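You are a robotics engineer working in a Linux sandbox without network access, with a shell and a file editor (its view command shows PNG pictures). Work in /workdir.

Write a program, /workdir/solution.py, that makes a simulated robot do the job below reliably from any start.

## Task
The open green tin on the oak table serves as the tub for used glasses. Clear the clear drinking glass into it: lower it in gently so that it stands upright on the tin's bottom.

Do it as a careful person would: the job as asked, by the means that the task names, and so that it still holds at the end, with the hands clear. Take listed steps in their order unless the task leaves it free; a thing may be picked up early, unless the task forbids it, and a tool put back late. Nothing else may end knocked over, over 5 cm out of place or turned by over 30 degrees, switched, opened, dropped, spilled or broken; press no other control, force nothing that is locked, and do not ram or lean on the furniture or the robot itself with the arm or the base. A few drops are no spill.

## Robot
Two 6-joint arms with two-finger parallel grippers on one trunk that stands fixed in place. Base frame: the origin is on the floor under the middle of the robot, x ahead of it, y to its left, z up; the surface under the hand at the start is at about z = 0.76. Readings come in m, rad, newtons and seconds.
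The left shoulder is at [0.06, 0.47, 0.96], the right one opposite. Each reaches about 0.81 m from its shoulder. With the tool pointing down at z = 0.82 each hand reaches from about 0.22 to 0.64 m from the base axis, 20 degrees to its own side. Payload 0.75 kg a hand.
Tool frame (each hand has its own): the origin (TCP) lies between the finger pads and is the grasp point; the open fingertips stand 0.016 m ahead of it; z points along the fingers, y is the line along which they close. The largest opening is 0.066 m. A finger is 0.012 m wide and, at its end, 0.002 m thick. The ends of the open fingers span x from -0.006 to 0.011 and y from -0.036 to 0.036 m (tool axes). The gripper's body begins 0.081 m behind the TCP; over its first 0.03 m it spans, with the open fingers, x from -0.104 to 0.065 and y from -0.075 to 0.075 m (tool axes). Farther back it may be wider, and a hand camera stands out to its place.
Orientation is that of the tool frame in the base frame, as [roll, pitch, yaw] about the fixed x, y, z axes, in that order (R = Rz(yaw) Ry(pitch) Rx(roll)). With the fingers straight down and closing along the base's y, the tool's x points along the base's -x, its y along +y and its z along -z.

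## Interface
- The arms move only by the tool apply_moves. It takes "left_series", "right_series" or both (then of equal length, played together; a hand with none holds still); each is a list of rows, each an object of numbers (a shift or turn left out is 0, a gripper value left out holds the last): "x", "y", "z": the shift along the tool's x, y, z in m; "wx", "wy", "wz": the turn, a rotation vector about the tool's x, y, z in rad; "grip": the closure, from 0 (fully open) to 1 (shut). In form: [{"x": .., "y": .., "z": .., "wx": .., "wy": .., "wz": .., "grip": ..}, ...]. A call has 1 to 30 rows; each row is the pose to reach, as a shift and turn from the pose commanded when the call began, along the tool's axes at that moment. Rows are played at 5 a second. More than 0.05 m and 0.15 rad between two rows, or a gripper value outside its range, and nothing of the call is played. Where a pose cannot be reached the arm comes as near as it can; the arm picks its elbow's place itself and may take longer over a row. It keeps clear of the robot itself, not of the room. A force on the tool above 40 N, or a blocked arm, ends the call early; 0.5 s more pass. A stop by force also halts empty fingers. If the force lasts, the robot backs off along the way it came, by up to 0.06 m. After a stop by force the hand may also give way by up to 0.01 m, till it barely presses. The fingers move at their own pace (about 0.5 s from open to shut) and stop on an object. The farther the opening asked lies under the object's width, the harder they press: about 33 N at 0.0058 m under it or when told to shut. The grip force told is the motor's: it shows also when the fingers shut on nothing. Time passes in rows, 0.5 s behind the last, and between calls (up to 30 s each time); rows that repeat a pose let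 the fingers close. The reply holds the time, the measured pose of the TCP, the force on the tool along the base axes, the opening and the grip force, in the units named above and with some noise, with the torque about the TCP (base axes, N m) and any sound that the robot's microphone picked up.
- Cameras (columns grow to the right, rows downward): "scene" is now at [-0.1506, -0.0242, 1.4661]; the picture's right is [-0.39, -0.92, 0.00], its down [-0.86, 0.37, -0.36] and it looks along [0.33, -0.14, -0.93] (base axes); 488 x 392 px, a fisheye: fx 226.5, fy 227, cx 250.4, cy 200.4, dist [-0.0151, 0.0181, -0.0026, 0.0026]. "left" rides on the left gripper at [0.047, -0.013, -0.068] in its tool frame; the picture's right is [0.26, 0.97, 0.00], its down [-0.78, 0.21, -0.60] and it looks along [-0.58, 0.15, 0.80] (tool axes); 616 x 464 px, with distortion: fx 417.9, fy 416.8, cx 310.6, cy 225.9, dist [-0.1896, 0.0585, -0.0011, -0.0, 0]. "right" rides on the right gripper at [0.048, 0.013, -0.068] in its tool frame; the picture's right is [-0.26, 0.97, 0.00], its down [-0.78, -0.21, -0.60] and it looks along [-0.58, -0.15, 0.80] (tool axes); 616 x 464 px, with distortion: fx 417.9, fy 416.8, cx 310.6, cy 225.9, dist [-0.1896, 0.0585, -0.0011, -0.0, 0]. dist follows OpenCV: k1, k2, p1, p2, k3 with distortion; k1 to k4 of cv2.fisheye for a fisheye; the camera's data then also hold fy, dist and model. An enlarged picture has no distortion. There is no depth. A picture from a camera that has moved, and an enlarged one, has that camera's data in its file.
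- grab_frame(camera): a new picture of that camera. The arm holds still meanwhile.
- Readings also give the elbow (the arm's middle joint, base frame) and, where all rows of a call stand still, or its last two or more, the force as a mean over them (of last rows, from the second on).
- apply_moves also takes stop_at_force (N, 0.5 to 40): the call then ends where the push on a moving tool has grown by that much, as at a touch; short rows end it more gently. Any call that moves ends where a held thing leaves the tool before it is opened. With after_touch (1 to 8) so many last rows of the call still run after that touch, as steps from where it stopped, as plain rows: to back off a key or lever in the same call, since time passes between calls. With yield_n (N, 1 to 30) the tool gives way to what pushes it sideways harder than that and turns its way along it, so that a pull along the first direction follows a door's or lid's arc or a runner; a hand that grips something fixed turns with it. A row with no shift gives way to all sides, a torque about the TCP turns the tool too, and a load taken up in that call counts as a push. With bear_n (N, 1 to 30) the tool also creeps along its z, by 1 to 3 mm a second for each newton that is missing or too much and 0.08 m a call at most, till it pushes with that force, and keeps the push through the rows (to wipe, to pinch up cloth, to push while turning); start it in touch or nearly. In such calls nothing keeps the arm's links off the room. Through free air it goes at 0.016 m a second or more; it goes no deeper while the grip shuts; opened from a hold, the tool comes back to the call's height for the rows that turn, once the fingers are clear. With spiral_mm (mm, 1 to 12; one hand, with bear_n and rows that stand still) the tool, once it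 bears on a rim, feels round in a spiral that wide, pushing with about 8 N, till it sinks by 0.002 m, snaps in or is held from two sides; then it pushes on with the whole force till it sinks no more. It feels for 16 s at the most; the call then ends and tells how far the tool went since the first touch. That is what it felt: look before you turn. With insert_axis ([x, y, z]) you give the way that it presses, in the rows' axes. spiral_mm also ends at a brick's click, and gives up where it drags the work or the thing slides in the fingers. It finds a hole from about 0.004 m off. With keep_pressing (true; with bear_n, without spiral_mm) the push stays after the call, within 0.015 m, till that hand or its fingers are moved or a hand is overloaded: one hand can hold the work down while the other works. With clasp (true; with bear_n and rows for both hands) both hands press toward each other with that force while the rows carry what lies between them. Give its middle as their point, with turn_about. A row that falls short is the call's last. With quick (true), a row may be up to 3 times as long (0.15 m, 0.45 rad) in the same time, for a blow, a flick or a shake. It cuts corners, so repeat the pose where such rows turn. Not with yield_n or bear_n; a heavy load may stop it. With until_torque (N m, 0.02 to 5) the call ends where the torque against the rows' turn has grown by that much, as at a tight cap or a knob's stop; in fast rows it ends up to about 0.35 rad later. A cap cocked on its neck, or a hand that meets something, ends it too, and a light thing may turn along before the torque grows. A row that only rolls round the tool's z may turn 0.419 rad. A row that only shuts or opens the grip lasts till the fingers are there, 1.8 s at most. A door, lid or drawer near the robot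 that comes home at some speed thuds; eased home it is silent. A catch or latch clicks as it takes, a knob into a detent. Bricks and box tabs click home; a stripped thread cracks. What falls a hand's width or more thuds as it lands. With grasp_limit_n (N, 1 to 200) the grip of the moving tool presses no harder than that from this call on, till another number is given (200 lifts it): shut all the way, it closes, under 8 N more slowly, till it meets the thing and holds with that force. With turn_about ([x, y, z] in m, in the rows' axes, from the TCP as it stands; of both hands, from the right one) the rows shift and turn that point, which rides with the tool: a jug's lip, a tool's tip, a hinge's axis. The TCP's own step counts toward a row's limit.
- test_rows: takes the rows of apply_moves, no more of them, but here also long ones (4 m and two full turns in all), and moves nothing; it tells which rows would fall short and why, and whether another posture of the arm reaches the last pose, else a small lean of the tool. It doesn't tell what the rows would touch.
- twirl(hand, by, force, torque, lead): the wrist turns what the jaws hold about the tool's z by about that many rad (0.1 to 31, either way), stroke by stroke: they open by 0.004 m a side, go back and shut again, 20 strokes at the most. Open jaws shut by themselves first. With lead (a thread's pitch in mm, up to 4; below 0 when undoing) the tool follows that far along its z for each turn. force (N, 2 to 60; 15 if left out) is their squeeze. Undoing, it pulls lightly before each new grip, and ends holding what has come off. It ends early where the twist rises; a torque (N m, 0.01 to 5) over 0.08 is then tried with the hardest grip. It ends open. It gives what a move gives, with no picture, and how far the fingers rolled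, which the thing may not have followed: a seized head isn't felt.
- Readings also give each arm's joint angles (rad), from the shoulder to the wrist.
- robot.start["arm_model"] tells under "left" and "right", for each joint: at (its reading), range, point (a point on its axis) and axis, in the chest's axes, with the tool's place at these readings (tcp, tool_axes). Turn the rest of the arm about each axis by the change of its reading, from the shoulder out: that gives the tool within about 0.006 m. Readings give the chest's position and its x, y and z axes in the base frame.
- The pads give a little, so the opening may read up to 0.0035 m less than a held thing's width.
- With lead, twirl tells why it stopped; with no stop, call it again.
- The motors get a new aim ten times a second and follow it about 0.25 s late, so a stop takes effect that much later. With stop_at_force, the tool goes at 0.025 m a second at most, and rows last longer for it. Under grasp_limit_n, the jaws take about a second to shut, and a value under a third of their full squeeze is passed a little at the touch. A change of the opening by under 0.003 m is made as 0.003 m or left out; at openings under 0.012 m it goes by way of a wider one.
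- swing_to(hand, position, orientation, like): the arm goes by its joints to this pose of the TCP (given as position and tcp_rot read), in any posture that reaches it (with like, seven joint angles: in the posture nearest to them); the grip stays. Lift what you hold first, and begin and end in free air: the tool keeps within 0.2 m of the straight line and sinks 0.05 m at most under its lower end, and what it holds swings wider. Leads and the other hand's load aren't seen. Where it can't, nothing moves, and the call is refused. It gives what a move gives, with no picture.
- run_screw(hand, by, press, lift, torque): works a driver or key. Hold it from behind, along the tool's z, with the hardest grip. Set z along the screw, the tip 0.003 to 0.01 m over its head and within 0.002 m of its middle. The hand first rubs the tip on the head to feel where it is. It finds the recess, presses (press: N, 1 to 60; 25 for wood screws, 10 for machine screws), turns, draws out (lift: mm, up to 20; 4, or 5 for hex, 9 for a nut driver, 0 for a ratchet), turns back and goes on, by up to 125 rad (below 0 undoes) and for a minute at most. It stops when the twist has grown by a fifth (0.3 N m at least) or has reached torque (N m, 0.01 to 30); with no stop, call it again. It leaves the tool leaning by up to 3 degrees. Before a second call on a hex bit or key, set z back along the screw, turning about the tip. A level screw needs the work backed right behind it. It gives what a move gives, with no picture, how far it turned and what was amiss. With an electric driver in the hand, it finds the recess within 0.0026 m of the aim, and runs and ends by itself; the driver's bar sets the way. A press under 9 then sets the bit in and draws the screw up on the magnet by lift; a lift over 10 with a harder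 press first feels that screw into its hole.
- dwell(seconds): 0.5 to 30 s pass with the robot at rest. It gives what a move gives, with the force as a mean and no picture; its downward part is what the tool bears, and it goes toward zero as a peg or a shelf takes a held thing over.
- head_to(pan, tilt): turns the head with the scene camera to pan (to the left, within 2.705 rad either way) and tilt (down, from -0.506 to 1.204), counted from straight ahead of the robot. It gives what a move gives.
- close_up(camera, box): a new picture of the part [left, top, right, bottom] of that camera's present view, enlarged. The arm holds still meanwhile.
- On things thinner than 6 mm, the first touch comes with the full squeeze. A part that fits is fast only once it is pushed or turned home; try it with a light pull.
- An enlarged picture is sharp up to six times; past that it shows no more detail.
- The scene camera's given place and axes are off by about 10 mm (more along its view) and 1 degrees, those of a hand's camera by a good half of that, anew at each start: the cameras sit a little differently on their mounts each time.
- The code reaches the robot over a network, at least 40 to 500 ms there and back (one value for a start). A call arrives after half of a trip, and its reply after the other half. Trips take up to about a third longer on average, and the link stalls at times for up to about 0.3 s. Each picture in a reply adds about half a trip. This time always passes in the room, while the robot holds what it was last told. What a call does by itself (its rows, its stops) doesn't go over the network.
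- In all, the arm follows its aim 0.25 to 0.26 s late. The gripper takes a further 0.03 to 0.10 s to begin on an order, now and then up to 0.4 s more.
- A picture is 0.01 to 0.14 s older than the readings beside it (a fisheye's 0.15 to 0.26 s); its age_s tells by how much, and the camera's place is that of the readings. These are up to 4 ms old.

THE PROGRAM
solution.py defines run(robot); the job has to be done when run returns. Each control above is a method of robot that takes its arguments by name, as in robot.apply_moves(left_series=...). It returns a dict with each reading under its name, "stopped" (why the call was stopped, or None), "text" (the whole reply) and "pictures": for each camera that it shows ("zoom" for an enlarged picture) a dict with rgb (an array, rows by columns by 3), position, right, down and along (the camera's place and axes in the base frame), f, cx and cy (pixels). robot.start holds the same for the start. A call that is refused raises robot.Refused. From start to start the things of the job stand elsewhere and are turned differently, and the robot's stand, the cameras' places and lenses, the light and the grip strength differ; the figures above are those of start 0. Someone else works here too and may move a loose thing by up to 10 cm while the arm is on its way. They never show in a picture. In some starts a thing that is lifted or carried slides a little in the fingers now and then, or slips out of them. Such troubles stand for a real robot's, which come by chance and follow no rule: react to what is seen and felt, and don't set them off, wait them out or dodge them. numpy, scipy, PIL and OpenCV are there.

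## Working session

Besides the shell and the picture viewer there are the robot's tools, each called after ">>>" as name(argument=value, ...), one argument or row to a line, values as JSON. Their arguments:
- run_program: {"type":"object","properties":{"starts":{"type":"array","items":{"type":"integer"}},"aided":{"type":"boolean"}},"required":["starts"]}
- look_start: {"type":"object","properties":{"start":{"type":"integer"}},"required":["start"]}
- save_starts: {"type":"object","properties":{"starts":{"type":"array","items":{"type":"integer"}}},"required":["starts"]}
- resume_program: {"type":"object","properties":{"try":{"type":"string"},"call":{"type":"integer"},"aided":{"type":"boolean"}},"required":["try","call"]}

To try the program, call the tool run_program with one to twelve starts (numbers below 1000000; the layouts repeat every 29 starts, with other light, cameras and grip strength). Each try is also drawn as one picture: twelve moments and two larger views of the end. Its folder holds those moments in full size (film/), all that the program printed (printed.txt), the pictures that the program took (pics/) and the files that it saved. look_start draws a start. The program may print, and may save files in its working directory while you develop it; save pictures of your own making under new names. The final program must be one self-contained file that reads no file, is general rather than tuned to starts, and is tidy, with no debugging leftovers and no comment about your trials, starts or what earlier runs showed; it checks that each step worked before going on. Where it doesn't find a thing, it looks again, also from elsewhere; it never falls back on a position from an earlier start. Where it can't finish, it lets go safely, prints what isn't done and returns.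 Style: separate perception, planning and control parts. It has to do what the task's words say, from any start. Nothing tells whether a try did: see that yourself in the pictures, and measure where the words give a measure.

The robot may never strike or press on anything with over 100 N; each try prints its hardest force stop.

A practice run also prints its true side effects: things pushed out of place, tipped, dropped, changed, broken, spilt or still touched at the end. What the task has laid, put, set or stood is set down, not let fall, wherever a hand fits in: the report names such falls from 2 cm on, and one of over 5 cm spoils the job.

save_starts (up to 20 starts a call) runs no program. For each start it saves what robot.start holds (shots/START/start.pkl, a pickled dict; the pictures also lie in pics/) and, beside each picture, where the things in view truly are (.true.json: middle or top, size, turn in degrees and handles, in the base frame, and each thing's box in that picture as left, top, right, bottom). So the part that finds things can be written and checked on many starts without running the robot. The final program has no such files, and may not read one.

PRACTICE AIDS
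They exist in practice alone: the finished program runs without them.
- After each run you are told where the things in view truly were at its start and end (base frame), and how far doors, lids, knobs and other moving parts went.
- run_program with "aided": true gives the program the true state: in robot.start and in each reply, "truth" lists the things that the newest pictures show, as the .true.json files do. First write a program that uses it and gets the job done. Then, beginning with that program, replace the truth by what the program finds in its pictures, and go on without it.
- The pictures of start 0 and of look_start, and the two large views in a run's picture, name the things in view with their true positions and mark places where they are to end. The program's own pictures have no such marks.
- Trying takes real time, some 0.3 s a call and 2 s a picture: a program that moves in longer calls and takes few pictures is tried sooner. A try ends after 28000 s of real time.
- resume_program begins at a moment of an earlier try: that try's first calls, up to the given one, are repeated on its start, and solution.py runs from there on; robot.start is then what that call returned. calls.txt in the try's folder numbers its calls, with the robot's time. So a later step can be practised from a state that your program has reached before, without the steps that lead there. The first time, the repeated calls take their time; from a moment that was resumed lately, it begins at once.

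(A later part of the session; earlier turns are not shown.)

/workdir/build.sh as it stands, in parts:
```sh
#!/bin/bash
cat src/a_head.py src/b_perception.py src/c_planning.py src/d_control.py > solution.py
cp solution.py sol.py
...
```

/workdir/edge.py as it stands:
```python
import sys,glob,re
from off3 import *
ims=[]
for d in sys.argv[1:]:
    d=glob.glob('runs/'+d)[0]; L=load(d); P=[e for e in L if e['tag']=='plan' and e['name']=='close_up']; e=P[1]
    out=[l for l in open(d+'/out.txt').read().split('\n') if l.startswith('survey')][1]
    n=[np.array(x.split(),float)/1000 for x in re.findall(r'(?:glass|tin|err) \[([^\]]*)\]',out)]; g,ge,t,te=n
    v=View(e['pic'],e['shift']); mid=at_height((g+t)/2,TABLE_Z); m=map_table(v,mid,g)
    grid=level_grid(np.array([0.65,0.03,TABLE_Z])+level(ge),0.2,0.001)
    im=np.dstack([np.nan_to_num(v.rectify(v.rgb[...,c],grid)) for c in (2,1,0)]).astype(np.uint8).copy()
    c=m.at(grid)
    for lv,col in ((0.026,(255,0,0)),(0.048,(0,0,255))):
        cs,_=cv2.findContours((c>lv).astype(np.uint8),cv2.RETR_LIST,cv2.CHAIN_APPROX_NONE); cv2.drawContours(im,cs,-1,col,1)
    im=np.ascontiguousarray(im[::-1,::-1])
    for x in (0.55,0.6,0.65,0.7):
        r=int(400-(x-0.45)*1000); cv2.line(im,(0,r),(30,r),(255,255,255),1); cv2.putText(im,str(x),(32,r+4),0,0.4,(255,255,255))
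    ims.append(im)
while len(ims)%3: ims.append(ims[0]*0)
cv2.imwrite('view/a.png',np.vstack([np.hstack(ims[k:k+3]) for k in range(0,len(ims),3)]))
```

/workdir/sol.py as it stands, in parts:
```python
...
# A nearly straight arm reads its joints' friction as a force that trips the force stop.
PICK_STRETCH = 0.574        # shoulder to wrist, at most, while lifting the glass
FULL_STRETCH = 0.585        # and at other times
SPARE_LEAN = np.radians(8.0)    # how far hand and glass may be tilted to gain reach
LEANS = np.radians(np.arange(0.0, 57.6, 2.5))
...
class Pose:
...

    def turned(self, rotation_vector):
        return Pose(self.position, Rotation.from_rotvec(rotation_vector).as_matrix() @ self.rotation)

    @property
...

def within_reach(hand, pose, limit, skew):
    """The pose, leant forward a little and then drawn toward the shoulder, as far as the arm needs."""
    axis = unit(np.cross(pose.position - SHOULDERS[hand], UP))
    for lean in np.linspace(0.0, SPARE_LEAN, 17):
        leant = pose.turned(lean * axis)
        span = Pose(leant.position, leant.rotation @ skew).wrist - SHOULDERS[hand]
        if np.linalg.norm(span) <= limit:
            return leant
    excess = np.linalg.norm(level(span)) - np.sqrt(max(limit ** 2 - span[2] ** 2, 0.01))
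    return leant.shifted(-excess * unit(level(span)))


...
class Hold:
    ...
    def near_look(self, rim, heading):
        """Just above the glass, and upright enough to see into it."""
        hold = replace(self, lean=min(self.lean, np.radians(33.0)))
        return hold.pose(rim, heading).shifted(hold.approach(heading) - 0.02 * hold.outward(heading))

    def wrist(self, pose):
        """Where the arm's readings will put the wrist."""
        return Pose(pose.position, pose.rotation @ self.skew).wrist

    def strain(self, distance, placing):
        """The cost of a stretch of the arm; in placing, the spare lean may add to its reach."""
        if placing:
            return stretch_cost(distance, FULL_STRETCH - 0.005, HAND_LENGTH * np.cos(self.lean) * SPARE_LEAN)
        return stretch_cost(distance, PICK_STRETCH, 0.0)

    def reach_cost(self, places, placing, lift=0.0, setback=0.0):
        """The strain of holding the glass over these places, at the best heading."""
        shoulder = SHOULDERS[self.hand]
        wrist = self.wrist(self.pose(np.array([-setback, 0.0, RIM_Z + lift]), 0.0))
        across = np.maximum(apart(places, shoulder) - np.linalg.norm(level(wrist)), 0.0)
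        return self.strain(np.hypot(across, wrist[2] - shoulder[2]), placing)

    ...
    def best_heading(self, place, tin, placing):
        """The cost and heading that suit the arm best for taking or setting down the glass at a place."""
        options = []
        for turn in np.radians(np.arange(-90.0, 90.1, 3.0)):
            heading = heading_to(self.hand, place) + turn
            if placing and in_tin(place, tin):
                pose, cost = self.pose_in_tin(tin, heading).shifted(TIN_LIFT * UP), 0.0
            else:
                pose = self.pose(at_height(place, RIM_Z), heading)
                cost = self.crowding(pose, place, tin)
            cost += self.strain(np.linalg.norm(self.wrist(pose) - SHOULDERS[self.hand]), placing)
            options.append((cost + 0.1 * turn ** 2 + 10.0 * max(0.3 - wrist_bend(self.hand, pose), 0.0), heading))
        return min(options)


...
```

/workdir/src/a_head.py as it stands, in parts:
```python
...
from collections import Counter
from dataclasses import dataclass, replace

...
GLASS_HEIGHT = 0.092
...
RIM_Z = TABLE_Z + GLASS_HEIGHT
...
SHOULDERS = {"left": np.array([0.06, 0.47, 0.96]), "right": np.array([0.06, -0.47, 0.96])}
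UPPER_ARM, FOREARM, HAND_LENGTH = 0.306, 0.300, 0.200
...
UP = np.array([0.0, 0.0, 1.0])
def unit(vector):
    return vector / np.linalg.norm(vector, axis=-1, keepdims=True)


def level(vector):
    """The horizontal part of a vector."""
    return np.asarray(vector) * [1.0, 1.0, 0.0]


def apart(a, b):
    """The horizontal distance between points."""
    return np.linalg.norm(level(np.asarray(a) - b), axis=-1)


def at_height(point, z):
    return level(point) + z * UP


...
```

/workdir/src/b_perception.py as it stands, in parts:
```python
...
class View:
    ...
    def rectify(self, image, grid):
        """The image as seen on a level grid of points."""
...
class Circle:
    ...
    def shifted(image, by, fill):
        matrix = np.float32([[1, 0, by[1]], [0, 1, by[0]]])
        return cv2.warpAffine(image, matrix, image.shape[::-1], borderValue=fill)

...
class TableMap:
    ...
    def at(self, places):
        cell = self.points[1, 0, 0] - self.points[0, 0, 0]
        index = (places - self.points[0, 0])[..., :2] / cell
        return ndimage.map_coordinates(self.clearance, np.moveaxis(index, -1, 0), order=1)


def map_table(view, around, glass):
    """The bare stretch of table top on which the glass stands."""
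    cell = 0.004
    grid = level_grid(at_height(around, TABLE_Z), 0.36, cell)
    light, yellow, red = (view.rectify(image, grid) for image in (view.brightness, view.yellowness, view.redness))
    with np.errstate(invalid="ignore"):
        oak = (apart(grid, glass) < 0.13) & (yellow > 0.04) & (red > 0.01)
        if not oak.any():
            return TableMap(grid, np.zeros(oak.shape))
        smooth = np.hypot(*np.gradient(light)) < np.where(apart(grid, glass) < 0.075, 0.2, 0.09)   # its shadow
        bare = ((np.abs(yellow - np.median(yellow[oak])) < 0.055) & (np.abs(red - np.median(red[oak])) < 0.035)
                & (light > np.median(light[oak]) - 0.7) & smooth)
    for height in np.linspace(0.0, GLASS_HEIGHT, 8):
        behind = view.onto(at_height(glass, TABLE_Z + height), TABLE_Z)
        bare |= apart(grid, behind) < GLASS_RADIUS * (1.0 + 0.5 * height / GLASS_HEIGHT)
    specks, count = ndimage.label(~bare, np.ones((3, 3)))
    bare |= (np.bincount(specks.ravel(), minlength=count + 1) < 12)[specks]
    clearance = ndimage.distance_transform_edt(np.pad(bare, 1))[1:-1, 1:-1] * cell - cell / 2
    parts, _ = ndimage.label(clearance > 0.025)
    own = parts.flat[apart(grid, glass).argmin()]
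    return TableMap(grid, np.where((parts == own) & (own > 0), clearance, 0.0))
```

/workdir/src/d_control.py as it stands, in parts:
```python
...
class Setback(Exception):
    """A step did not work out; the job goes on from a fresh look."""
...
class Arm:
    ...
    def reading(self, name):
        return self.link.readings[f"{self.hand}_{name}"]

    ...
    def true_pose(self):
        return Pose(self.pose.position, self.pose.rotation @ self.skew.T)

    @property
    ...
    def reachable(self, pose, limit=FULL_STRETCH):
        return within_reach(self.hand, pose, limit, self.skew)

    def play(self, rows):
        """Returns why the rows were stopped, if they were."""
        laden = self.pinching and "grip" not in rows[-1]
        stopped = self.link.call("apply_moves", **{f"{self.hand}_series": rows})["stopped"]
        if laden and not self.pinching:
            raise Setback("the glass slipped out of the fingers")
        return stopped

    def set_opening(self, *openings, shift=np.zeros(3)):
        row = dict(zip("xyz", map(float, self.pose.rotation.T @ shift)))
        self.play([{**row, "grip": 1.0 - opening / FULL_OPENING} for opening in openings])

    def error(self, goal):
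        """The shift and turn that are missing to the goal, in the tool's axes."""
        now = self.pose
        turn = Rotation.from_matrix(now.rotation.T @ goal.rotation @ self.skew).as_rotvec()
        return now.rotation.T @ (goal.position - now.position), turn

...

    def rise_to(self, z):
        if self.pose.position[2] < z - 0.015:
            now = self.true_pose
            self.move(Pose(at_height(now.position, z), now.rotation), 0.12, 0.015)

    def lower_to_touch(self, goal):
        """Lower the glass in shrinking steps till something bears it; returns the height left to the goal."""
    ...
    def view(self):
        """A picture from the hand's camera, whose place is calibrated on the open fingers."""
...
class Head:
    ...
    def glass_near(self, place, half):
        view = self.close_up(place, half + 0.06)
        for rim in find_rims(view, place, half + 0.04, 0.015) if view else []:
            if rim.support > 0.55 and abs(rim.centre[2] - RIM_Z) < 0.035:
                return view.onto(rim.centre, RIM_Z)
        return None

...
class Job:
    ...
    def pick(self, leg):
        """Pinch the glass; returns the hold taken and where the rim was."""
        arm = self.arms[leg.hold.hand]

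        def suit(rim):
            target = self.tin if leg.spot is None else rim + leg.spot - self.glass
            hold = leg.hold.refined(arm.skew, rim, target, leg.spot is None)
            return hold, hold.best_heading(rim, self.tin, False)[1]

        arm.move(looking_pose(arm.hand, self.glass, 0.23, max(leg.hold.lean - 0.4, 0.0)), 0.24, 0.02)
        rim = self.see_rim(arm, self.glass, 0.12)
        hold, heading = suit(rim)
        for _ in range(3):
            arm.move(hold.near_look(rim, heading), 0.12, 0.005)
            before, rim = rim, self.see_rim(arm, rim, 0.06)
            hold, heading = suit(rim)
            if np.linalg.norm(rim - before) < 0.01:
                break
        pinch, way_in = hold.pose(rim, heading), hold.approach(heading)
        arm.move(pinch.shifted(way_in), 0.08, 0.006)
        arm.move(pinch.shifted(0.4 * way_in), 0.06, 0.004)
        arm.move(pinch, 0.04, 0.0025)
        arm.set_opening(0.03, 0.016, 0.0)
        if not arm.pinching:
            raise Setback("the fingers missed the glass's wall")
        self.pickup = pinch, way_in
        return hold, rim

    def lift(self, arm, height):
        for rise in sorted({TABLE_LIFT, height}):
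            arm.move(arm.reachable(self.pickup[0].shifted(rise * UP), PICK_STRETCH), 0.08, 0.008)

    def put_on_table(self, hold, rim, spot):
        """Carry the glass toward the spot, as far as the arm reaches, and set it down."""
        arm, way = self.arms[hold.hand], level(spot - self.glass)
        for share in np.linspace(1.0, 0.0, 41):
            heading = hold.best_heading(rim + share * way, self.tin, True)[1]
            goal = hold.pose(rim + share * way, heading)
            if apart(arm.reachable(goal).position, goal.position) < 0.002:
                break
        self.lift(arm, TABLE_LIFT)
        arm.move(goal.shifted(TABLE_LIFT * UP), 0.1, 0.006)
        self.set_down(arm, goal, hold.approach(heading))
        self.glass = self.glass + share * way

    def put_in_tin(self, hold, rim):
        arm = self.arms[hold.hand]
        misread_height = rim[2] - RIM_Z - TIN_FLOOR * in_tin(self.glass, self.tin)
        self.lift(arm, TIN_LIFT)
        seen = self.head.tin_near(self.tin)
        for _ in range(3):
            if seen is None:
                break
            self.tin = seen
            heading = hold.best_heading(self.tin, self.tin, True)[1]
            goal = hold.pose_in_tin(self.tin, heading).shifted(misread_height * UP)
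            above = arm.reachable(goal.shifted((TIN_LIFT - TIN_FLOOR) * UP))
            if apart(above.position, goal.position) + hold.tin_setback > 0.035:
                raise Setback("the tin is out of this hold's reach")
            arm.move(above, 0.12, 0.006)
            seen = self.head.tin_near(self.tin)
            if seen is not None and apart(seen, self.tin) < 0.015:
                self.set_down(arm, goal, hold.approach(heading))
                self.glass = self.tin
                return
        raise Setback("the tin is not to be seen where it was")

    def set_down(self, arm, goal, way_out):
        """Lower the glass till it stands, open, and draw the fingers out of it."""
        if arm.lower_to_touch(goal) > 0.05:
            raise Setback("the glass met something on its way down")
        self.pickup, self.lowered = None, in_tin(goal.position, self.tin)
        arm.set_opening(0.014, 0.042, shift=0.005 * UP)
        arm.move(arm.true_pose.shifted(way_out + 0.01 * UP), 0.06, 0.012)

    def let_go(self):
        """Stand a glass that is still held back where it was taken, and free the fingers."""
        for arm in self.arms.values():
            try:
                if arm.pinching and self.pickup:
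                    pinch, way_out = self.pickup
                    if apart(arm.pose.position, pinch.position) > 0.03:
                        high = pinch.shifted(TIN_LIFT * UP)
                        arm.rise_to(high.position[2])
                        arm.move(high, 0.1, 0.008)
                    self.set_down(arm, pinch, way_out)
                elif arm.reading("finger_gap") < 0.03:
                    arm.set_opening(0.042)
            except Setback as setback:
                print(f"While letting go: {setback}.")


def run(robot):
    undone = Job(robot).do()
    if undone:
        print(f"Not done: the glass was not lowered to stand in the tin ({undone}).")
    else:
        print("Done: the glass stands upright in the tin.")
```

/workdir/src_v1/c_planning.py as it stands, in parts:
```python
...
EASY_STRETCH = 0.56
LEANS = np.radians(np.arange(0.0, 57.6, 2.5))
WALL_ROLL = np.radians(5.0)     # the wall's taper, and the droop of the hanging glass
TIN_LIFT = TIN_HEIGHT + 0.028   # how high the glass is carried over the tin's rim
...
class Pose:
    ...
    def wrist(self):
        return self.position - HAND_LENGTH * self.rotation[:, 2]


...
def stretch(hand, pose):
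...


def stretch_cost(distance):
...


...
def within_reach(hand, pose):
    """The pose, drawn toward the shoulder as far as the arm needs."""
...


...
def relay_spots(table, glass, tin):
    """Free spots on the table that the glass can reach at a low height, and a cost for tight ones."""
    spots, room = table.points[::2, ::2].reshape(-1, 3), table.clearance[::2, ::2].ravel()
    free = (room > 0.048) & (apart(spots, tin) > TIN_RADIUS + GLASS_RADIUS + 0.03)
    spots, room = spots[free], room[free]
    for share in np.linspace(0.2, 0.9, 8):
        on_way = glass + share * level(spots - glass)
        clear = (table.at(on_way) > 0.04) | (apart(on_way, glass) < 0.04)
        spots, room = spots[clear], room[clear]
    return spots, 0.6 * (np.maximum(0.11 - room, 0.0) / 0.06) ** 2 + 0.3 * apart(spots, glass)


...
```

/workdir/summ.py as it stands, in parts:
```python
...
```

```bash
cd /workdir && cp -r src src_v2 && python3 - <<'E'
import re
def sub(f,a,b):
    s=open(f).read(); assert s.count(a)==1,(f,a,s.count(a)); open(f,'w').write(s.replace(a,b))
P,C,B='src/c_planning.py','src/d_control.py','src/b_perception.py'
sub(P,'''PICK_STRETCH = 0.574        # shoulder to wrist, at most, while lifting the glass
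FULL_STRETCH = 0.585        # and at other times
''','''EASY_STRETCH = 0.555        # shoulder to wrist, up to which any move is free of that
PICK_STRETCH = 0.574        # at most, while lifting the glass
FULL_STRETCH = 0.585        # at most, at other times
''')
sub(P,'''    def turned(self, rotation_vector):
        return Pose(self.position, Rotation.from_rotvec(rotation_vector).as_matrix() @ self.rotation)
''','''    def turned(self, rotation_vector, about):
        turn = Rotation.from_rotvec(rotation_vector).as_matrix()
        return Pose(about + turn @ (self.position - about), turn @ self.rotation)

    def skewed(self, skew):
        return Pose(self.position, self.rotation @ skew)
''')
sub(P,'''def within_reach(hand, pose, limit, skew):
    """The pose, leant forward a little and then drawn toward the shoulder, as far as the arm needs."""
    axis = unit(np.cross(pose.position - SHOULDERS[hand], UP))
    for lean in np.linspace(0.0, SPARE_LEAN, 17):
        leant = pose.turned(lean * axis)
        span = Pose(leant.position, leant.rotation @ skew).wrist - SHOULDERS[hand]
        if np.linalg.norm(span) <= limit:
            return leant
    excess = np.linalg.norm(level(span)) - np.sqrt(max(limit ** 2 - span[2] ** 2, 0.01))
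    return leant.shifted(-excess * unit(level(span)))
''','''def within_reach(hand, pose, limit, skew, pivot_depth):
    """The pose, leant back about a point below it and then drawn toward the shoulder, as the arm needs."""
    axis = unit(np.cross(pose.position - SHOULDERS[hand], UP))
    for lean in np.linspace(0.0, SPARE_LEAN, 33):
        leant = pose.turned(lean * axis, pose.position - pivot_depth * UP)
        span = leant.skewed(skew).wrist - SHOULDERS[hand]
        if np.linalg.norm(span) <= limit:
            return leant
    excess = np.linalg.norm(level(span)) - np.sqrt(max(limit ** 2 - span[2] ** 2, 0.01))
    return leant.shifted(-excess * unit(level(span)))


def path(hand, start, goal, speed):
    """The poses of an eased move, five a second. A nearly straight arm turns its elbow one way only."""
    shift = goal.position - start.position
    turn = Rotation.from_matrix(goal.rotation @ start.rotation.T).as_rotvec()
    count = int(np.clip(np.ceil(1.5 * max(np.linalg.norm(shift) / (0.2 * speed),
                                          np.linalg.norm(turn) / 0.12)), 1, 30))
    ends = stretch(hand, start), stretch(hand, goal)
    for time in np.arange(1, count + 1) / count:
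        share = time ** 2 * (3 - 2 * time)
        pose = start.turned(share * turn, start.position).shifted(share * shift)
        if min(ends) > EASY_STRETCH:
            missing = np.interp(share, (0.0, 1.0), ends) - stretch(hand, pose)
            pose = pose.shifted(missing * unit(pose.wrist - SHOULDERS[hand]))
        yield pose
''')
sub(P,'''    def wrist(self, pose):
        """Where the arm's readings will put the wrist."""
        return Pose(pose.position, pose.rotation @ self.skew).wrist

''','')
sub(P,'''            return stretch_cost(distance, FULL_STRETCH - 0.005, HAND_LENGTH * np.cos(self.lean) * SPARE_LEAN)
''','''            spare = (HAND_LENGTH * np.cos(self.lean) + GLASS_HEIGHT) * SPARE_LEAN
            return stretch_cost(distance, FULL_STRETCH - 0.005, spare)
''')
sub(P,'''        wrist = self.wrist(self.pose(np.array([-setback, 0.0, RIM_Z + lift]), 0.0))
''','''        wrist = self.pose(np.array([-setback, 0.0, RIM_Z + lift]), 0.0).skewed(self.skew).wrist
''')
sub(P,'''self.strain(np.linalg.norm(self.wrist(pose) - SHOULDERS[self.hand]), placing)''','''self.strain(stretch(self.hand, pose.skewed(self.skew)), placing)''')
sub(P,'free = (room > 0.048)','free = (room > 0.038)')
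sub(P,'table.at(on_way) > 0.04)','table.at(on_way) > 0.036)')

sub(C,'''        return Pose(self.pose.position, self.pose.rotation @ self.skew.T)
''','''        return self.pose.skewed(self.skew.T)
''')
sub(C,'''        return within_reach(self.hand, pose, limit, self.skew)
''','''        return within_reach(self.hand, pose, limit, self.skew, GLASS_HEIGHT * self.pinching)

    def eased(self, goal):
        """The goal, moved out a little if a nearly straight arm has to lift without turning its elbow.

        The friction of a straightening elbow offsets that of the rising shoulder in the force reading.
        """
        now, then = self.pose, goal.skewed(self.skew)
        growth = stretch(self.hand, then) - stretch(self.hand, now)
        lifting = then.wrist[2] - now.wrist[2] > (-0.01 if self.bearing_down < -6.0 else 0.008)
        if lifting and stretch(self.hand, now) > EASY_STRETCH and -0.015 < growth < 0.003:
            return goal.shifted((0.003 - growth) * unit(then.wrist - SHOULDERS[self.hand]))
        return goal
''')
s=open(C).read()
a=s.index('    def error(self, goal):'); b=s.index('    def rise_to(self, z):')
s=s[:a]+'''    def missing(self, pose):
        """The shift and turn from the measured pose to another, in the tool's axes."""
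        now = self.pose
        turn = Rotation.from_matrix(now.rotation.T @ pose.rotation).as_rotvec()
        return now.rotation.T @ (pose.position - now.position), turn

    def step(self, goal, speed):
        """One move, without regard to where the arm ends up; returns why it was stopped, if it was."""
        names = ("x", "y", "z", "wx", "wy", "wz")
        return self.play([dict(zip(names, map(float, np.concatenate(self.missing(pose)))))
                          for pose in path(self.hand, self.pose, goal.skewed(self.skew), speed)])

    def move(self, goal, speed, tolerance):
        """Move, and make up for what the joints lag, till the tool is at the goal or as near as it reaches."""
        goal = self.reachable(goal)
        for _ in range(6):
            aim = self.eased(goal)
            stopped = self.step(aim, speed)
            shift, turn = self.missing(aim.skewed(self.skew))
            if np.linalg.norm(shift) < tolerance and np.linalg.norm(turn) < 0.015 + 3.0 * tolerance:
                return
            if stopped and stretch(self.hand, self.pose) < EASY_STRETCH:
                raise Setback(f"the {self.hand} arm was stopped: {stopped}")
            if self.bearing_down > self.OBSTACLE and goal.position[2] < self.pose.position[2]:
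                break
        if np.linalg.norm(shift) > tolerance + 0.006:
            raise Setback(f"the {self.hand} arm does not get to its goal")

'''+s[b:]
open(C,'w').write(s)
sub(C,"if rim.support > 0.55 and abs(rim.centre[2] - RIM_Z) < 0.035:","if rim.support > 0.62 and -0.025 < rim.centre[2] - RIM_Z < 0.055:")
sub(C,'''        arm.move(pinch.shifted(way_in), 0.08, 0.006)
''','''        if hold.lean > NEAR_LOOK_LEAN:      # the hand dips while the elbow bends
            arm.step(arm.reachable(pinch.shifted(way_in + 0.03 * UP)), 0.08)
        arm.move(pinch.shifted(way_in), 0.08, 0.006)
''')
sub(P,"min(self.lean, np.radians(33.0)))","min(self.lean, NEAR_LOOK_LEAN))")
sub(P,"WALL_ROLL = np","NEAR_LOOK_LEAN = np.radians(33.0)   # beyond it, the hand's camera sees the rim too much edge-on\nWALL_ROLL = np")
sub(C,"        self.pickup = pinch, way_in\n","        self.pickup = arm.reachable(pinch), way_in\n")
sub(C,'''            arm.move(arm.reachable(self.pickup[0].shifted(rise * UP), PICK_STRETCH), 0.08, 0.008)
''','''            limit = max(PICK_STRETCH, stretch(arm.hand, arm.pose))
            arm.move(arm.reachable(self.pickup[0].shifted(rise * UP), limit), 0.08, 0.008)
''')
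sub(C,"if apart(arm.reachable(goal).position, goal.position) < 0.002:","if apart(arm.reachable(goal).position, goal.position) < GLASS_HEIGHT * SPARE_LEAN + 0.002:")
sub(C,"+ hold.tin_setback > 0.035:","+ hold.tin_setback > 0.04:")
sub(C,'''        if arm.lower_to_touch(goal) > 0.05:
            raise Setback("the glass met something on its way down")
''','''        if not -0.02 < arm.lower_to_touch(goal) < 0.05:
            raise Setback("the glass did not come to stand at the height expected")
''')
s=open(C).read()
a=s.index('    def let_go(self):'); b=s.index('def run(robot):')
s=s[:a]+'''    def let_go(self):
        """Stand a glass that is still held back where it was taken, and free the fingers."""
        for arm in self.arms.values():
            if arm.pinching and self.pickup:
                pinch, way_out = self.pickup
                with suppress(Setback):
                    if apart(arm.pose.position, pinch.position) > 0.04:
                        high = pinch.shifted(TIN_LIFT * UP)
                        arm.rise_to(high.position[2])
                        arm.move(high, 0.1, 0.008)
                with suppress(Setback):
                    below = at_height(arm.pose.position, pinch.position[2])
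                    self.set_down(arm, Pose(below, pinch.rotation), way_out)
            if not arm.pinching and arm.reading("finger_gap") < 0.03:
                with suppress(Setback):
                    arm.set_opening(0.042)


'''+s[b:]
open(C,'w').write(s)
sub('src/a_head.py',"from dataclasses","from contextlib import suppress\nfrom dataclasses")

sub(B,'''        smooth = np.hypot(*np.gradient(light)) < np.where(apart(grid, glass) < 0.075, 0.2, 0.09)   # its shadow
        bare = ((np.abs(yellow - np.median(yellow[oak])) < 0.055) & (np.abs(red - np.median(red[oak])) < 0.035)
                & (light > np.median(light[oak]) - 0.7) & smooth)
''','''        glare = (view.rectify(view.rgb[..., 0], grid) > 235.0) & (yellow > 0.035)
        light = np.minimum(light - np.median(light[oak]), 0.2)      # sunlight makes no edge
        yellow, red = yellow - np.median(yellow[oak]), red - np.median(red[oak])
        smooth = np.hypot(*np.gradient(light)) < np.where(apart(grid, glass) < 0.075, 0.2, 0.09)   # its shadow
        bare = (((np.abs(yellow) < 0.055) & (np.abs(red) < 0.035)) | (glare & (yellow < 0.055) & (red < 0.035)))
        bare &= (light > -0.7) & smooth
''')
E
./build.sh dev && python3 edge.py 013_start2 013_start14 013_start15 013_start31 013_start43 013_start44 && cp view/a.png view/b.png && python3 off3.py 013_start2:1 013_start14:1 013_start15:1 013_start31:1 013_start43:1 013_start44:1 010_start42:1 010_start45:1 010_start34:1 010_start38:1 010_start37:1 010_start40:1
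```

```text
built
013_start2:1 right 53 -1 [0.62 0.04 0.76] True
013_start14:1 right 45 -1 [0.62   0.0345 0.76  ] True
013_start15:1 right 42 -1 [0.6155 0.015  0.76  ] True
013_start31:1 right 53 -1 [0.6245 0.036  0.76  ] True
013_start43:1 right 40 -1 [0.6205 0.02   0.76  ] True
013_start44:1 right 42 -1 [0.6155 0.0355 0.76  ] True
010_start42:1 right 30 -1 None True
010_start45:1 right 0 -1 None True
010_start34:1 right 0 -1 [ 0.359  -0.0605  0.76  ] True
010_start38:1 right 0 -1 [ 0.3325 -0.0555  0.76  ] True
010_start37:1 right 28 -1 None True
010_start40:1 right 25 -1 None True
```

View /workdir/view/a.png

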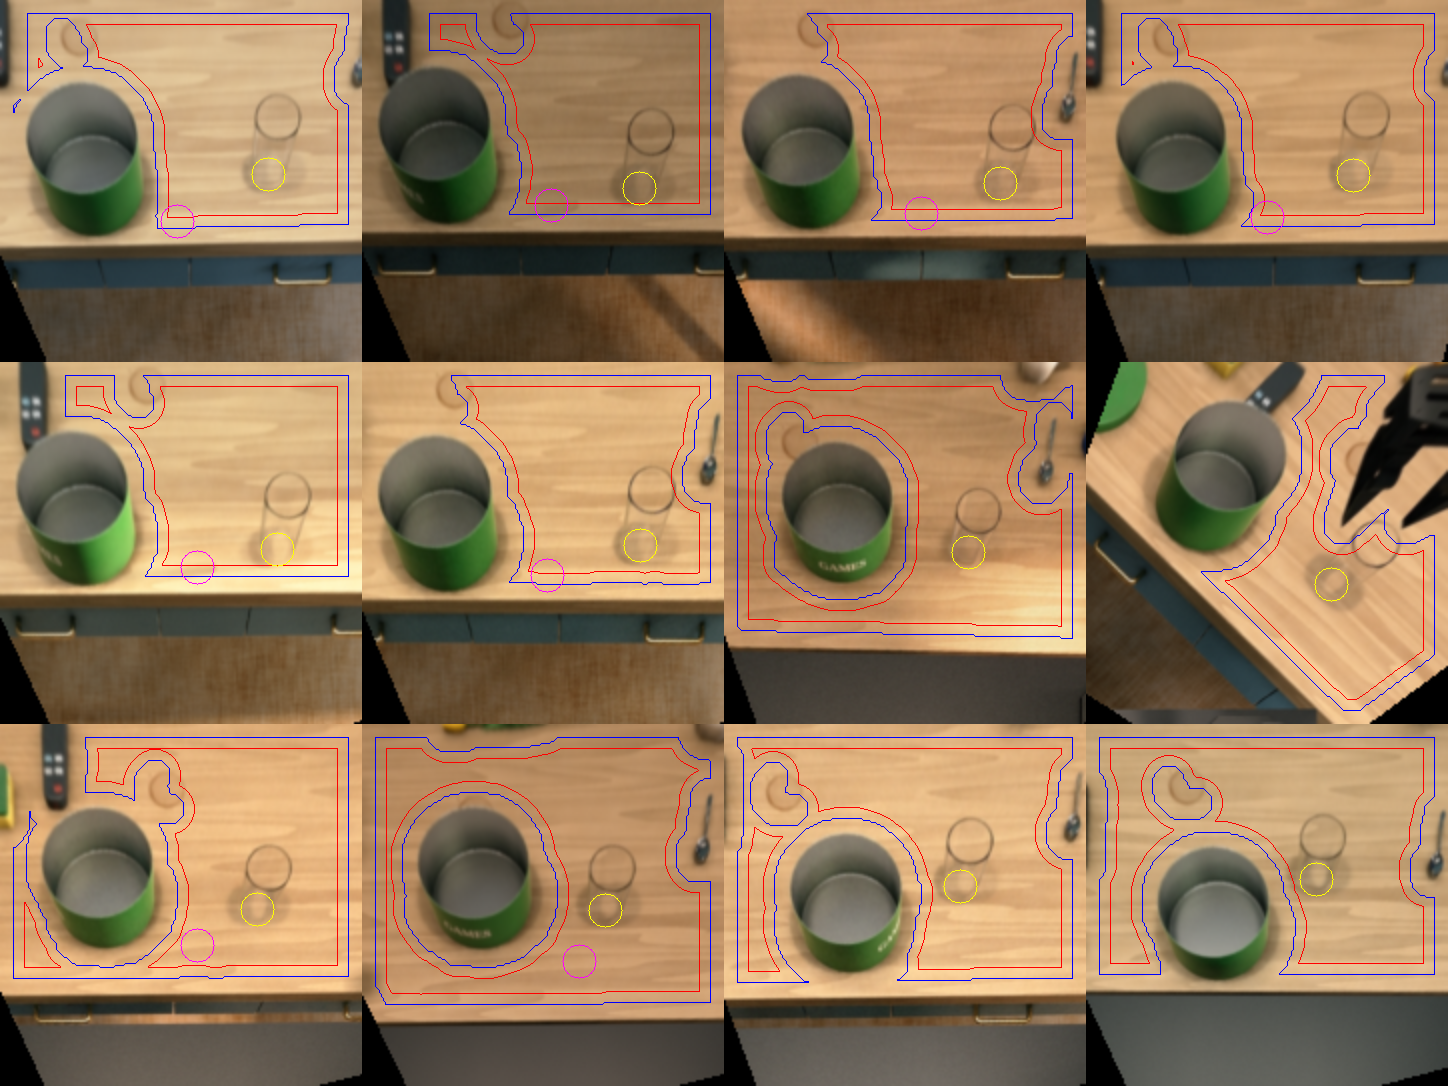

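```bash
cd /workdir && sed -i 's/table.points\[::2, ::2\].reshape(-1, 3), table.clearance\[::2, ::2\].ravel()/table.points.reshape(-1, 3), table.clearance.ravel()/' src/c_planning.py && ./build.sh dev && time python3 off3.py 013_start2:1 010_start34:1
```

```text
built
013_start2:1 right 53 -1 [0.62 0.04 0.76] True
010_start34:1 right 0 -1 [ 0.355  -0.0565  0.76  ] True
real	0m2.114s
user	0m2.098s
sys	0m0.142s
```

>>> run_program(
  starts=[2,14,15,31,43,44],
  aided=true,
)

```text
start 2: the program ran to its end; ended at 538 s after 460 calls; force stops 46, the hardest at 40 N; side effects: none; picture: runs/014_start2/film.png
truly, at the start (base frame, m): tumbler middle [0.705, -0.156, 0.806], turned 67.0 degrees; games tin middle [0.683, 0.189, 0.802], turned 144.0 degrees
truly, at the end (base frame, m): tumbler middle [0.637, 0.014, 0.806], turned -15.0 degrees; games tin middle [0.683, 0.189, 0.802], turned 144.0 degrees
truly, parts that move: right table drawer slides from 0 (shut) to 330 (open) mm: 0 at the start, 0 to 0 on the way, 0 at the end; remote power key slides from 0 (shut) to 2 (open) mm: -0 at the start, -0 to -0 on the way, -0 at the end; remote louder key slides from 0 (shut) to 2 (open) mm: -0 at the start, -0 to -0 on the way, -0 at the end; remote channel key slides from 0 (shut) to 2 (open) mm: -0 at the start, -0 to -0 on the way, -0 at the end; remote quieter key slides from 0 (shut) to 2 (open) mm: -0 at the start, -0 to -0 on the way, -0 at the end

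start 14: the program ran to its end; ended at 143 s after 103 calls; force stops 0; side effects: none; picture: runs/014_start14/film.png
truly, at the start (base frame, m): tumbler middle [0.656, -0.142, 0.806], turned 3.0 degrees; games tin middle [0.681, 0.235, 0.802], turned -137.0 degrees
truly, at the end (base frame, m): tumbler middle [0.65, 0.233, 0.81], turned -15.0 degrees; games tin middle [0.681, 0.235, 0.802], turned -137.0 degrees
truly, parts that move: remote power key slides from 0 (shut) to 2 (open) mm: -0 at the start, -0 to -0 on the way, -0 at the end; remote louder key slides from 0 (shut) to 2 (open) mm: -0 at the start, -0 to -0 on the way, -0 at the end; right table drawer slides from 0 (shut) to 330 (open) mm: 0 at the start, 0 to 0 on the way, 0 at the end; left table drawer slides from 0 (shut) to 330 (open) mm: 0 at the start, 0 to 0 on the way, 0 at the end; remote channel key slides from 0 (shut) to 2 (open) mm: -0 at the start, -0 to -0 on the way, -0 at the end; remote quieter key slides from 0 (shut) to 2 (open) mm: -0 at the start, -0 to -0 on the way, -0 at the end; remote mute key slides from 0 (shut) to 2 (open) mm: -0 at the start, -0 to -0 on the way, -0 at the end

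start 15: the program ran to its end; ended at 211 s after 174 calls; force stops 11, the hardest at 40 N; side effects: games tin was pushed out of place; picture: runs/014_start15/film.png
truly, at the start (base frame, m): tumbler middle [0.675, -0.151, 0.806], turned 40.0 degrees; games tin middle [0.681, 0.223, 0.802], turned 129.0 degrees
truly, at the end (base frame, m): tumbler middle [0.692, 0.3, 0.81], turned 28.0 degrees; games tin middle [0.7, 0.287, 0.802], turned 129.0 degrees
truly, parts that move: remote power key slides from 0 (shut) to 2 (open) mm: -0 at the start, -0 to -0 on the way, -0 at the end; remote louder key slides from 0 (shut) to 2 (open) mm: -0 at the start, -0 to -0 on the way, -0 at the end; right table drawer slides from 0 (shut) to 330 (open) mm: 0 at the start, 0 to 0 on the way, 0 at the end; remote quieter key slides from 0 (shut) to 2 (open) mm: -0 at the start, -0 to -0 on the way, -0 at the end; remote channel key slides from 0 (shut) to 2 (open) mm: -0 at the start, -0 to -0 on the way, -0 at the end; remote mute key slides from 0 (shut) to 2 (open) mm: -0 at the start, -0 to -0 on the way, -0 at the end; left table drawer slides from 0 (shut) to 330 (open) mm: 0 at the start, 0 to 0 on the way, 0 at the end

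start 31: the program ran to its end; ended at 658 s after 501 calls; force stops 40, the hardest at 40 N; side effects: none; picture: runs/014_start31/film.png
truly, at the start (base frame, m): tumbler middle [0.705, -0.156, 0.806], turned 67.0 degrees; games tin middle [0.683, 0.189, 0.802], turned 144.0 degrees
truly, at the end (base frame, m): tumbler middle [0.676, -0.026, 0.806], turned 16.0 degrees; games tin middle [0.683, 0.189, 0.802], turned 144.0 degrees
truly, parts that move: right table drawer slides from 0 (shut) to 330 (open) mm: 0 at the start, 0 to 0 on the way, 0 at the end; remote power key slides from 0 (shut) to 2 (open) mm: -0 at the start, -0 to -0 on the way, -0 at the end; remote louder key slides from 0 (shut) to 2 (open) mm: -0 at the start, -0 to -0 on the way, -0 at the end; remote channel key slides from 0 (shut) to 2 (open) mm: -0 at the start, -0 to -0 on the way, -0 at the end; remote quieter key slides from 0 (shut) to 2 (open) mm: -0 at the start, -0 to -0 on the way, -0 at the end

start 43: the program ran to its end; ended at 207 s after 171 calls; force stops 1, the hardest at 40 N; side effects: none; picture: runs/014_start43/film.png
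truly, at the start (base frame, m): tumbler middle [0.656, -0.142, 0.806], turned 3.0 degrees; games tin middle [0.681, 0.235, 0.802], turned -137.0 degrees
truly, at the end (base frame, m): tumbler middle [0.663, 0.238, 0.81], turned 15.0 degrees; games tin middle [0.681, 0.235, 0.802], turned -137.0 degrees
truly, parts that move: remote power key slides from 0 (shut) to 2 (open) mm: -0 at the start, -0 to -0 on the way, -0 at the end; right table drawer slides from 0 (shut) to 330 (open) mm: 0 at the start, 0 to 0 on the way, 0 at the end; remote louder key slides from 0 (shut) to 2 (open) mm: -0 at the start, -0 to -0 on the way, -0 at the end; left table drawer slides from 0 (shut) to 330 (open) mm: 0 at the start, 0 to 0 on the way, 0 at the end; remote quieter key slides from 0 (shut) to 2 (open) mm: -0 at the start, -0 to -0 on the way, -0 at the end; remote channel key slides from 0 (shut) to 2 (open) mm: -0 at the start, -0 to -0 on the way, -0 at the end; remote mute key slides from 0 (shut) to 2 (open) mm: -0 at the start, -0 to -0 on the way, -0 at the end

start 44: the program ran to its end; ended at 119 s after 112 calls; force stops 0; side effects: none; picture: runs/014_start44/film.png
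truly, at the start (base frame, m): tumbler middle [0.675, -0.151, 0.806], turned 40.0 degrees; games tin middle [0.681, 0.223, 0.802], turned 129.0 degrees
truly, at the end (base frame, m): tumbler middle [0.648, 0.237, 0.81], turned 45.0 degrees; games tin middle [0.68, 0.224, 0.802], turned 130.0 degrees
truly, parts that move: remote power key slides from 0 (shut) to 2 (open) mm: -0 at the start, -0 to -0 on the way, -0 at the end; right table drawer slides from 0 (shut) to 330 (open) mm: 0 at the start, 0 to 0 on the way, 0 at the end; remote louder key slides from 0 (shut) to 2 (open) mm: -0 at the start, -0 to -0 on the way, -0 at the end; remote quieter key slides from 0 (shut) to 2 (open) mm: -0 at the start, -0 to -0 on the way, -0 at the end; remote channel key slides from 0 (shut) to 2 (open) mm: -0 at the start, -0 to -0 on the way, -0 at the end; remote mute key slides from 0 (shut) to 2 (open) mm: -0 at the start, -0 to -0 on the way, -0 at the end; left table drawer slides from 0 (shut) to 330 (open) mm: 0 at the start, 0 to 0 on the way, 0 at the end
```

```bash
cd /workdir && python3 summ.py 014 | cut -c1-200 | uniq -c; python3 relay.py 014; cut -c1-190 runs/014_start15/out.txt | uniq -c
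```

```text
      1 014_start2 | right 52.5 -1>T ; left 42.5 -1 ; left 47.5 -1 ; left 50.0 1 ; left 50.0 1 ; left 52.5 1 ; left 57.5 -1 ; right 57.5 -1>T ; left 47.5 -1 ; left 45.0 -1 | ['Not '] fmax 40 stops 46
      8       Setback: the left arm does not get to its goal.
      1       hold 2deg(31,15,32) > 2deg(31,16,32) > 6deg(30,15,32) > 6deg(30,13,32)
      1       hold 3deg(26,17,33) > 3deg(25,21,47) > 3deg(27,17,47)
      1       hold 3deg(31,15,30)
      1       hold 7deg(36,-59,18)
      1       hold 6deg(36,-57,17) > 6deg(35,-57,18)
      1       hold 5deg(39,-59,23)
      1       hold 3deg(41,12,24)
      1       hold 4deg(37,12,27) > 8deg(33,14,35) > 7deg(33,13,35) > 7deg(32,11,36)
      1       hold 3deg(28,15,28)
      1       hold 3deg(29,16,30)
      1 014_start14 | right 40.0 -1>T ; left 37.5 1 | ['Done'] fmax 37 stops 0
      1       hold 1deg(28,38,24) > 4deg(24,38,25) > 12deg(27,42,26) > 11deg(25,43,25)
      1       hold 4deg(29,-45,22) > 7deg(27,-43,23) > 4deg(28,-40,26) > 3deg(29,-43,26)
      1 014_start15 | right 42.5 -1>T ; left 47.5 1 ; left 45.0 -1 | ['Done'] fmax 36 stops 11
      1       Setback: the left arm does not get to its goal.
      1       hold 3deg(26,28,30) > 9deg(21,31,34) > 16deg(20,29,39) > 15deg(20,29,38)
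      1       hold 1deg(36,-35,27)
      1       hold 2deg(35,29,33) > 7deg(33,32,33)
      1 014_start31 | right 50.0 -1>T ; left 45.0 -1 ; left 55.0 1 ; left 57.5 1 ; right 57.5 -1>T ; left 42.5 -1 ; left 45.0 -1 ; left 52.5 -1 ; left 57.5 1 ; left 57.5 1 | ['Not '] fmax 40 stops 40
      8       Setback: the left arm does not get to its goal.
      1       hold 3deg(30,15,29) > 4deg(28,16,33) > 6deg(29,15,32) > 7deg(27,15,31)
      1       hold 2deg(31,16,31)
      1       hold 7deg(42,-63,14) > 7deg(38,-61,19) > 8deg(41,-63,18)
      1       hold 3deg(51,-61,13)
      1       hold 3deg(36,12,30) > 7deg(32,14,37) > 8deg(32,12,37) > 9deg(31,12,37)
      1       hold 3deg(29,16,30) > 4deg(28,18,30) > 5deg(27,17,30)
      1       hold 3deg(30,15,32)
      1       hold 2deg(37,12,25) > 3deg(34,15,30) > 5deg(33,14,31)
      1       hold 4deg(44,-60,14)
      1       hold 5deg(51,-63,8)
      1 014_start43 | right 42.5 -1>T ; left 37.5 1 ; right 52.5 -1>T ; left 37.5 -1 | ['Done'] fmax 39 stops 1
      1       Setback: the glass is no longer where it was seen.
      1       hold 2deg(28,38,25) > 9deg(22,43,24) > 14deg(23,45,23) > 15deg(23,46,24)
      1       hold 9deg(35,46,18) > 11deg(31,46,23) > 12deg(28,45,24) > 12deg(28,46,24)
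      1       hold 2deg(23,25,30) > 10deg(20,28,28) > 7deg(20,29,24) > 8deg(19,25,26)
      1 014_start44 | right 42.5 -1>T ; left 40.0 1 | ['Done'] fmax 32 stops 0
      1       hold 2deg(27,29,31) > 3deg(26,30,31) > 7deg(27,28,32) > 7deg(26,29,31)
      1       hold 2deg(32,-35,27) > 5deg(31,-35,27) > 4deg(34,-37,27) > 5deg(31,-40,27)
014_start14 table right 42.5 -1 str 0.584 tilt 11 touch err along -1 out -6 | final along 3 out -2 [612.  35.]
014_start14 tin left 37.5 1 str 0.525 tilt 3 touch err along -26 out -12 | final along -28 out -13 [650. 233.]
014_start15 table right 40.0 -1 str 0.585 tilt 15 touch err along 9 out 2 | final along 18 out 9 [632.  25.]
014_start15 tin left 47.5 -1 str 0.492 tilt 15 touch err along -9 out -82 | final along -18 out -76 [692. 300.]
014_start2 table right 45.0 -1 str 0.584 tilt 6 touch err along 3 out 9 | final along 6 out 8 [621.  28.]
014_start2 table right 52.5 -1 str 0.583 tilt 7 touch err along 11 out 7 | final along 15 out 12 [632.  28.]
014_start31 table right 45.0 -1 str 0.585 tilt 7 touch err along 7 out 6 | final along 11 out 6 [627.  15.]
014_start31 table right 50.0 -1 str 0.584 tilt 9 touch err along 12 out 5 | final along 16 out 10 [635.  31.]
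014_start43 table right 42.5 -1 str 0.585 tilt 15 touch err along 1 out -10 | final along 9 out -12 [615.  41.]
014_start43 table right 55.0 -1 str 0.585 tilt 12 touch err along 10 out -7 | final along 21 out -10 [623.  54.]
014_start43 tin left 37.5 -1 str 0.525 tilt 8 touch err along -15 out -5 | final along -18 out 4 [663. 238.]
014_start44 table right 40.0 -1 str 0.585 tilt 7 touch err along -0 out -1 | final along 3 out -1 [615.  24.]
014_start44 tin left 40.0 1 str 0.522 tilt 5 touch err along -26 out -2 | final along -36 out 1 [648. 237.]
      1 survey t 7.7 glass [ 689 -158  852] err [14 -7  0] tin [694 226 845] err [13  3  0] tilt 0
      1 plan right 45.0 -1 [628  30 760] left
      1   locate [681 237 842] err [ 0 14 -3] skew [ 3.1 -1.1 -1.1] off [ 2 -6  5] 0.82
      1 align shift [-12  10  25] tin err [ 0 14  0]
      1 survey t 15.8 glass [ 677 -147  852] err [2 4 0] tin [682 236 845] err [ 1 13  0] tilt 0
      1 plan right 42.5 -1 [615  24 760] left
      1   locate [ 668 -144  852] err [-7  7  0] skew [ 1.5 -2.8 -0.7] off [-7 -1 -2] 0.94
      1   locate [ 670 -147  854] err [-5  4  2] skew [ 1.2 -3.4 -1.1] off [-7 -1 -2] 0.94
      1  preclose t31.3 gap 0.066 F 2.6 tcp [ 683 -181  844] str 0.553 | glass [ 675 -151  806] tilt 0 foot 0.76 intool [27 27 30]
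      1  closed t33.2 gap 0.0071 F 3.6 tcp [ 684 -182  844] str 0.553 | glass [ 676 -152  807] tilt 3 foot 0.759 intool [26 28 30]
      1   hold lean 40.0
      1  lifted t36.5 gap 0.0053 F -11.7 tcp [ 681 -180  886] str 0.555 | glass [ 679 -145  850] tilt 9 foot 0.797 intool [21 31 34]
      1  over t42.5 gap 0.0046 F 1.9 tcp [620 -11 882] str 0.583 | glass [618  25 844] tilt 16 foot 0.787 intool [20 29 39]
      1  touch left 0.0056 t51.0 gap 0.0046 F 7.2 tcp [624 -10 851] str 0.585 | glass [621  25 813] tilt 15 foot 0.756 intool [20 29 38]
      1  released t56.5 gap 0.0414 F -7.9 tcp [599 -17 902] str 0.568 | glass [632  25 806] tilt 0 foot 0.76 intool [ 32  14 104]
      1 survey t 64.0 glass [633  33 852] err [1 8 0] tin [681 236 845] err [ 0 13  0] tilt 0
      1 plan left 47.5 1 None left
      1   locate [634  35 854] err [ 2 10  2] skew [ 3.5 -1.2 -1.9] off [ 1 -5  5] 0.88
      1   locate [633  29 854] err [1 4 2] skew [ 4.4 -0.2 -3.1] off [ 1 -5  5] 0.88
      1  preclose t80.9 gap 0.066 F 3.4 tcp [647  60 848] str 0.575 | glass [632  25 806] tilt 0 foot 0.76 intool [ 37 -34  28]
      1  closed t83.1 gap 0.0067 F 3.0 tcp [648  61 849] str 0.575 | glass [633  25 807] tilt 1 foot 0.76 intool [ 36 -35  27]
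      1   hold lean 45.0
      1   STOPPED apply_moves stopped in row 5 (left hand): the force on the tool passed its limit at 40 N (the readings are from after the stop); the commanded pose is now the mea
      1   STOPPED apply_moves stopped in row 8 (left hand): the force on the tool passed its limit at 40 N (the readings are from after the stop); the commanded pose is now the mea
      1   STOPPED apply_moves stopped in row 9 (left hand): the force on the tool passed its limit at 40 N (the readings are from after the stop); the commanded pose is now the mea
      2   STOPPED apply_moves stopped in row 8 (left hand): the force on the tool passed its limit at 40 N (the readings are from after the stop); the commanded pose is now the mea
      1   STOPPED apply_moves stopped in row 7 (left hand): the force on the tool passed its limit at 40 N (the readings are from after the stop); the commanded pose is now the mea
      1 Setback: the left arm does not get to its goal.
      1   truth {'name': 'tumbler', 'centre': [0.632, 0.025, 0.869], 'size': [0.08, 0.078, 0.092], 'yaw': 33.0, 'tilt': 2, 'foot_top_z': [0.822, 0.917]}
      1  over t100.3 gap 0.0062 F -1.0 tcp [647  60 912] str 0.591 | glass [632  25 869] tilt 2 foot 0.822 intool [ 35 -35  30]
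      1  touch left 0.0010 t123.4 gap 0.006 F 8.3 tcp [648  60 849] str 0.574 | glass [634  23 808] tilt 3 foot 0.759 intool [ 35 -36  29]
      1  released t128.8 gap 0.0421 F -6.5 tcp [614  69 891] str 0.554 | glass [632  26 806] tilt 0 foot 0.76 intool [ 40 -31  82]
      1 survey t 136.7 glass [632  34 852] err [0 8 0] tin [681 236 845] err [ 0 13  0] tilt 0
      1 plan left 45.0 -1 None left
      1   locate [634  37 855] err [ 2 11  3] skew [ 3.5 -0.9 -1.8] off [ 1 -5  5] 0.88
      1   locate [632  30 856] err [0 4 4] skew [ 3.3 -1.8 -2.6] off [ 1 -5  5] 0.88
      1  preclose t152.1 gap 0.066 F 4.6 tcp [609   3 852] str 0.572 | glass [632  26 806] tilt 0 foot 0.76 intool [37 28 31]
      1  closed t153.8 gap 0.0069 F 4.5 tcp [609   3 852] str 0.573 | glass [635  24 807] tilt 2 foot 0.759 intool [35 29 33]
      1   hold lean 47.5
      1   STOPPED apply_moves stopped in row 5 (left hand): the force on the tool passed its limit at 40 N (the readings are from after the stop); the commanded pose is now the mea
      1   STOPPED apply_moves stopped in row 8 (left hand): the force on the tool passed its limit at 40 N (the readings are from after the stop); the commanded pose is now the mea
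      1   STOPPED apply_moves stopped in row 9 (left hand): the force on the tool passed its limit at 40 N (the readings are from after the stop); the commanded pose is now the mea
      1  lifted t167.1 gap 0.0064 F -11.0 tcp [613   2 978] str 0.585 | glass [643  22 935] tilt 7 foot 0.883 intool [33 32 33]
      1   tin_near err [-1 13  0]
      1   STOPPED apply_moves stopped in row 3 (left hand): the force on the tool passed its limit at 40 N (the readings are from after the stop); the commanded pose is now the mea
      1   STOPPED apply_moves stopped in row 5 (left hand): the force on the tool passed its limit at 40 N (the readings are from after the stop); the commanded pose is now the mea
      1   tin_near err [ 0 16  0]
      1   tin_near err [ 2 17  0]
      1  over t176.8 gap 0.0032 F -10.7 tcp [671 279 977] str 0.511 | glass [698 308 931] tilt 16 foot 0.873 intool [23 31 47]
      1  touch left 0.0116 t198.0 gap 0.0025 F 9.6 tcp [673 276 868] str 0.492 | glass [703 303 817] tilt 15 foot 0.759 intool [25 30 52]
      1  released t203.5 gap 0.0416 F -7.8 tcp [643 291 911] str 0.469 | glass [692 300 810] tilt 0 foot 0.764 intool [ 43  12 103]
      1 survey t 209.9 glass [698 316 852] err [ 6 16 -4] tin [700 302 845] err [ 0 15  0] tilt 0
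      1 Done: the glass stands upright in the tin.
      1 fmax 36 END [0.692, 0.3, 0.81] 0 [0.7, 0.287, 0.802]
```

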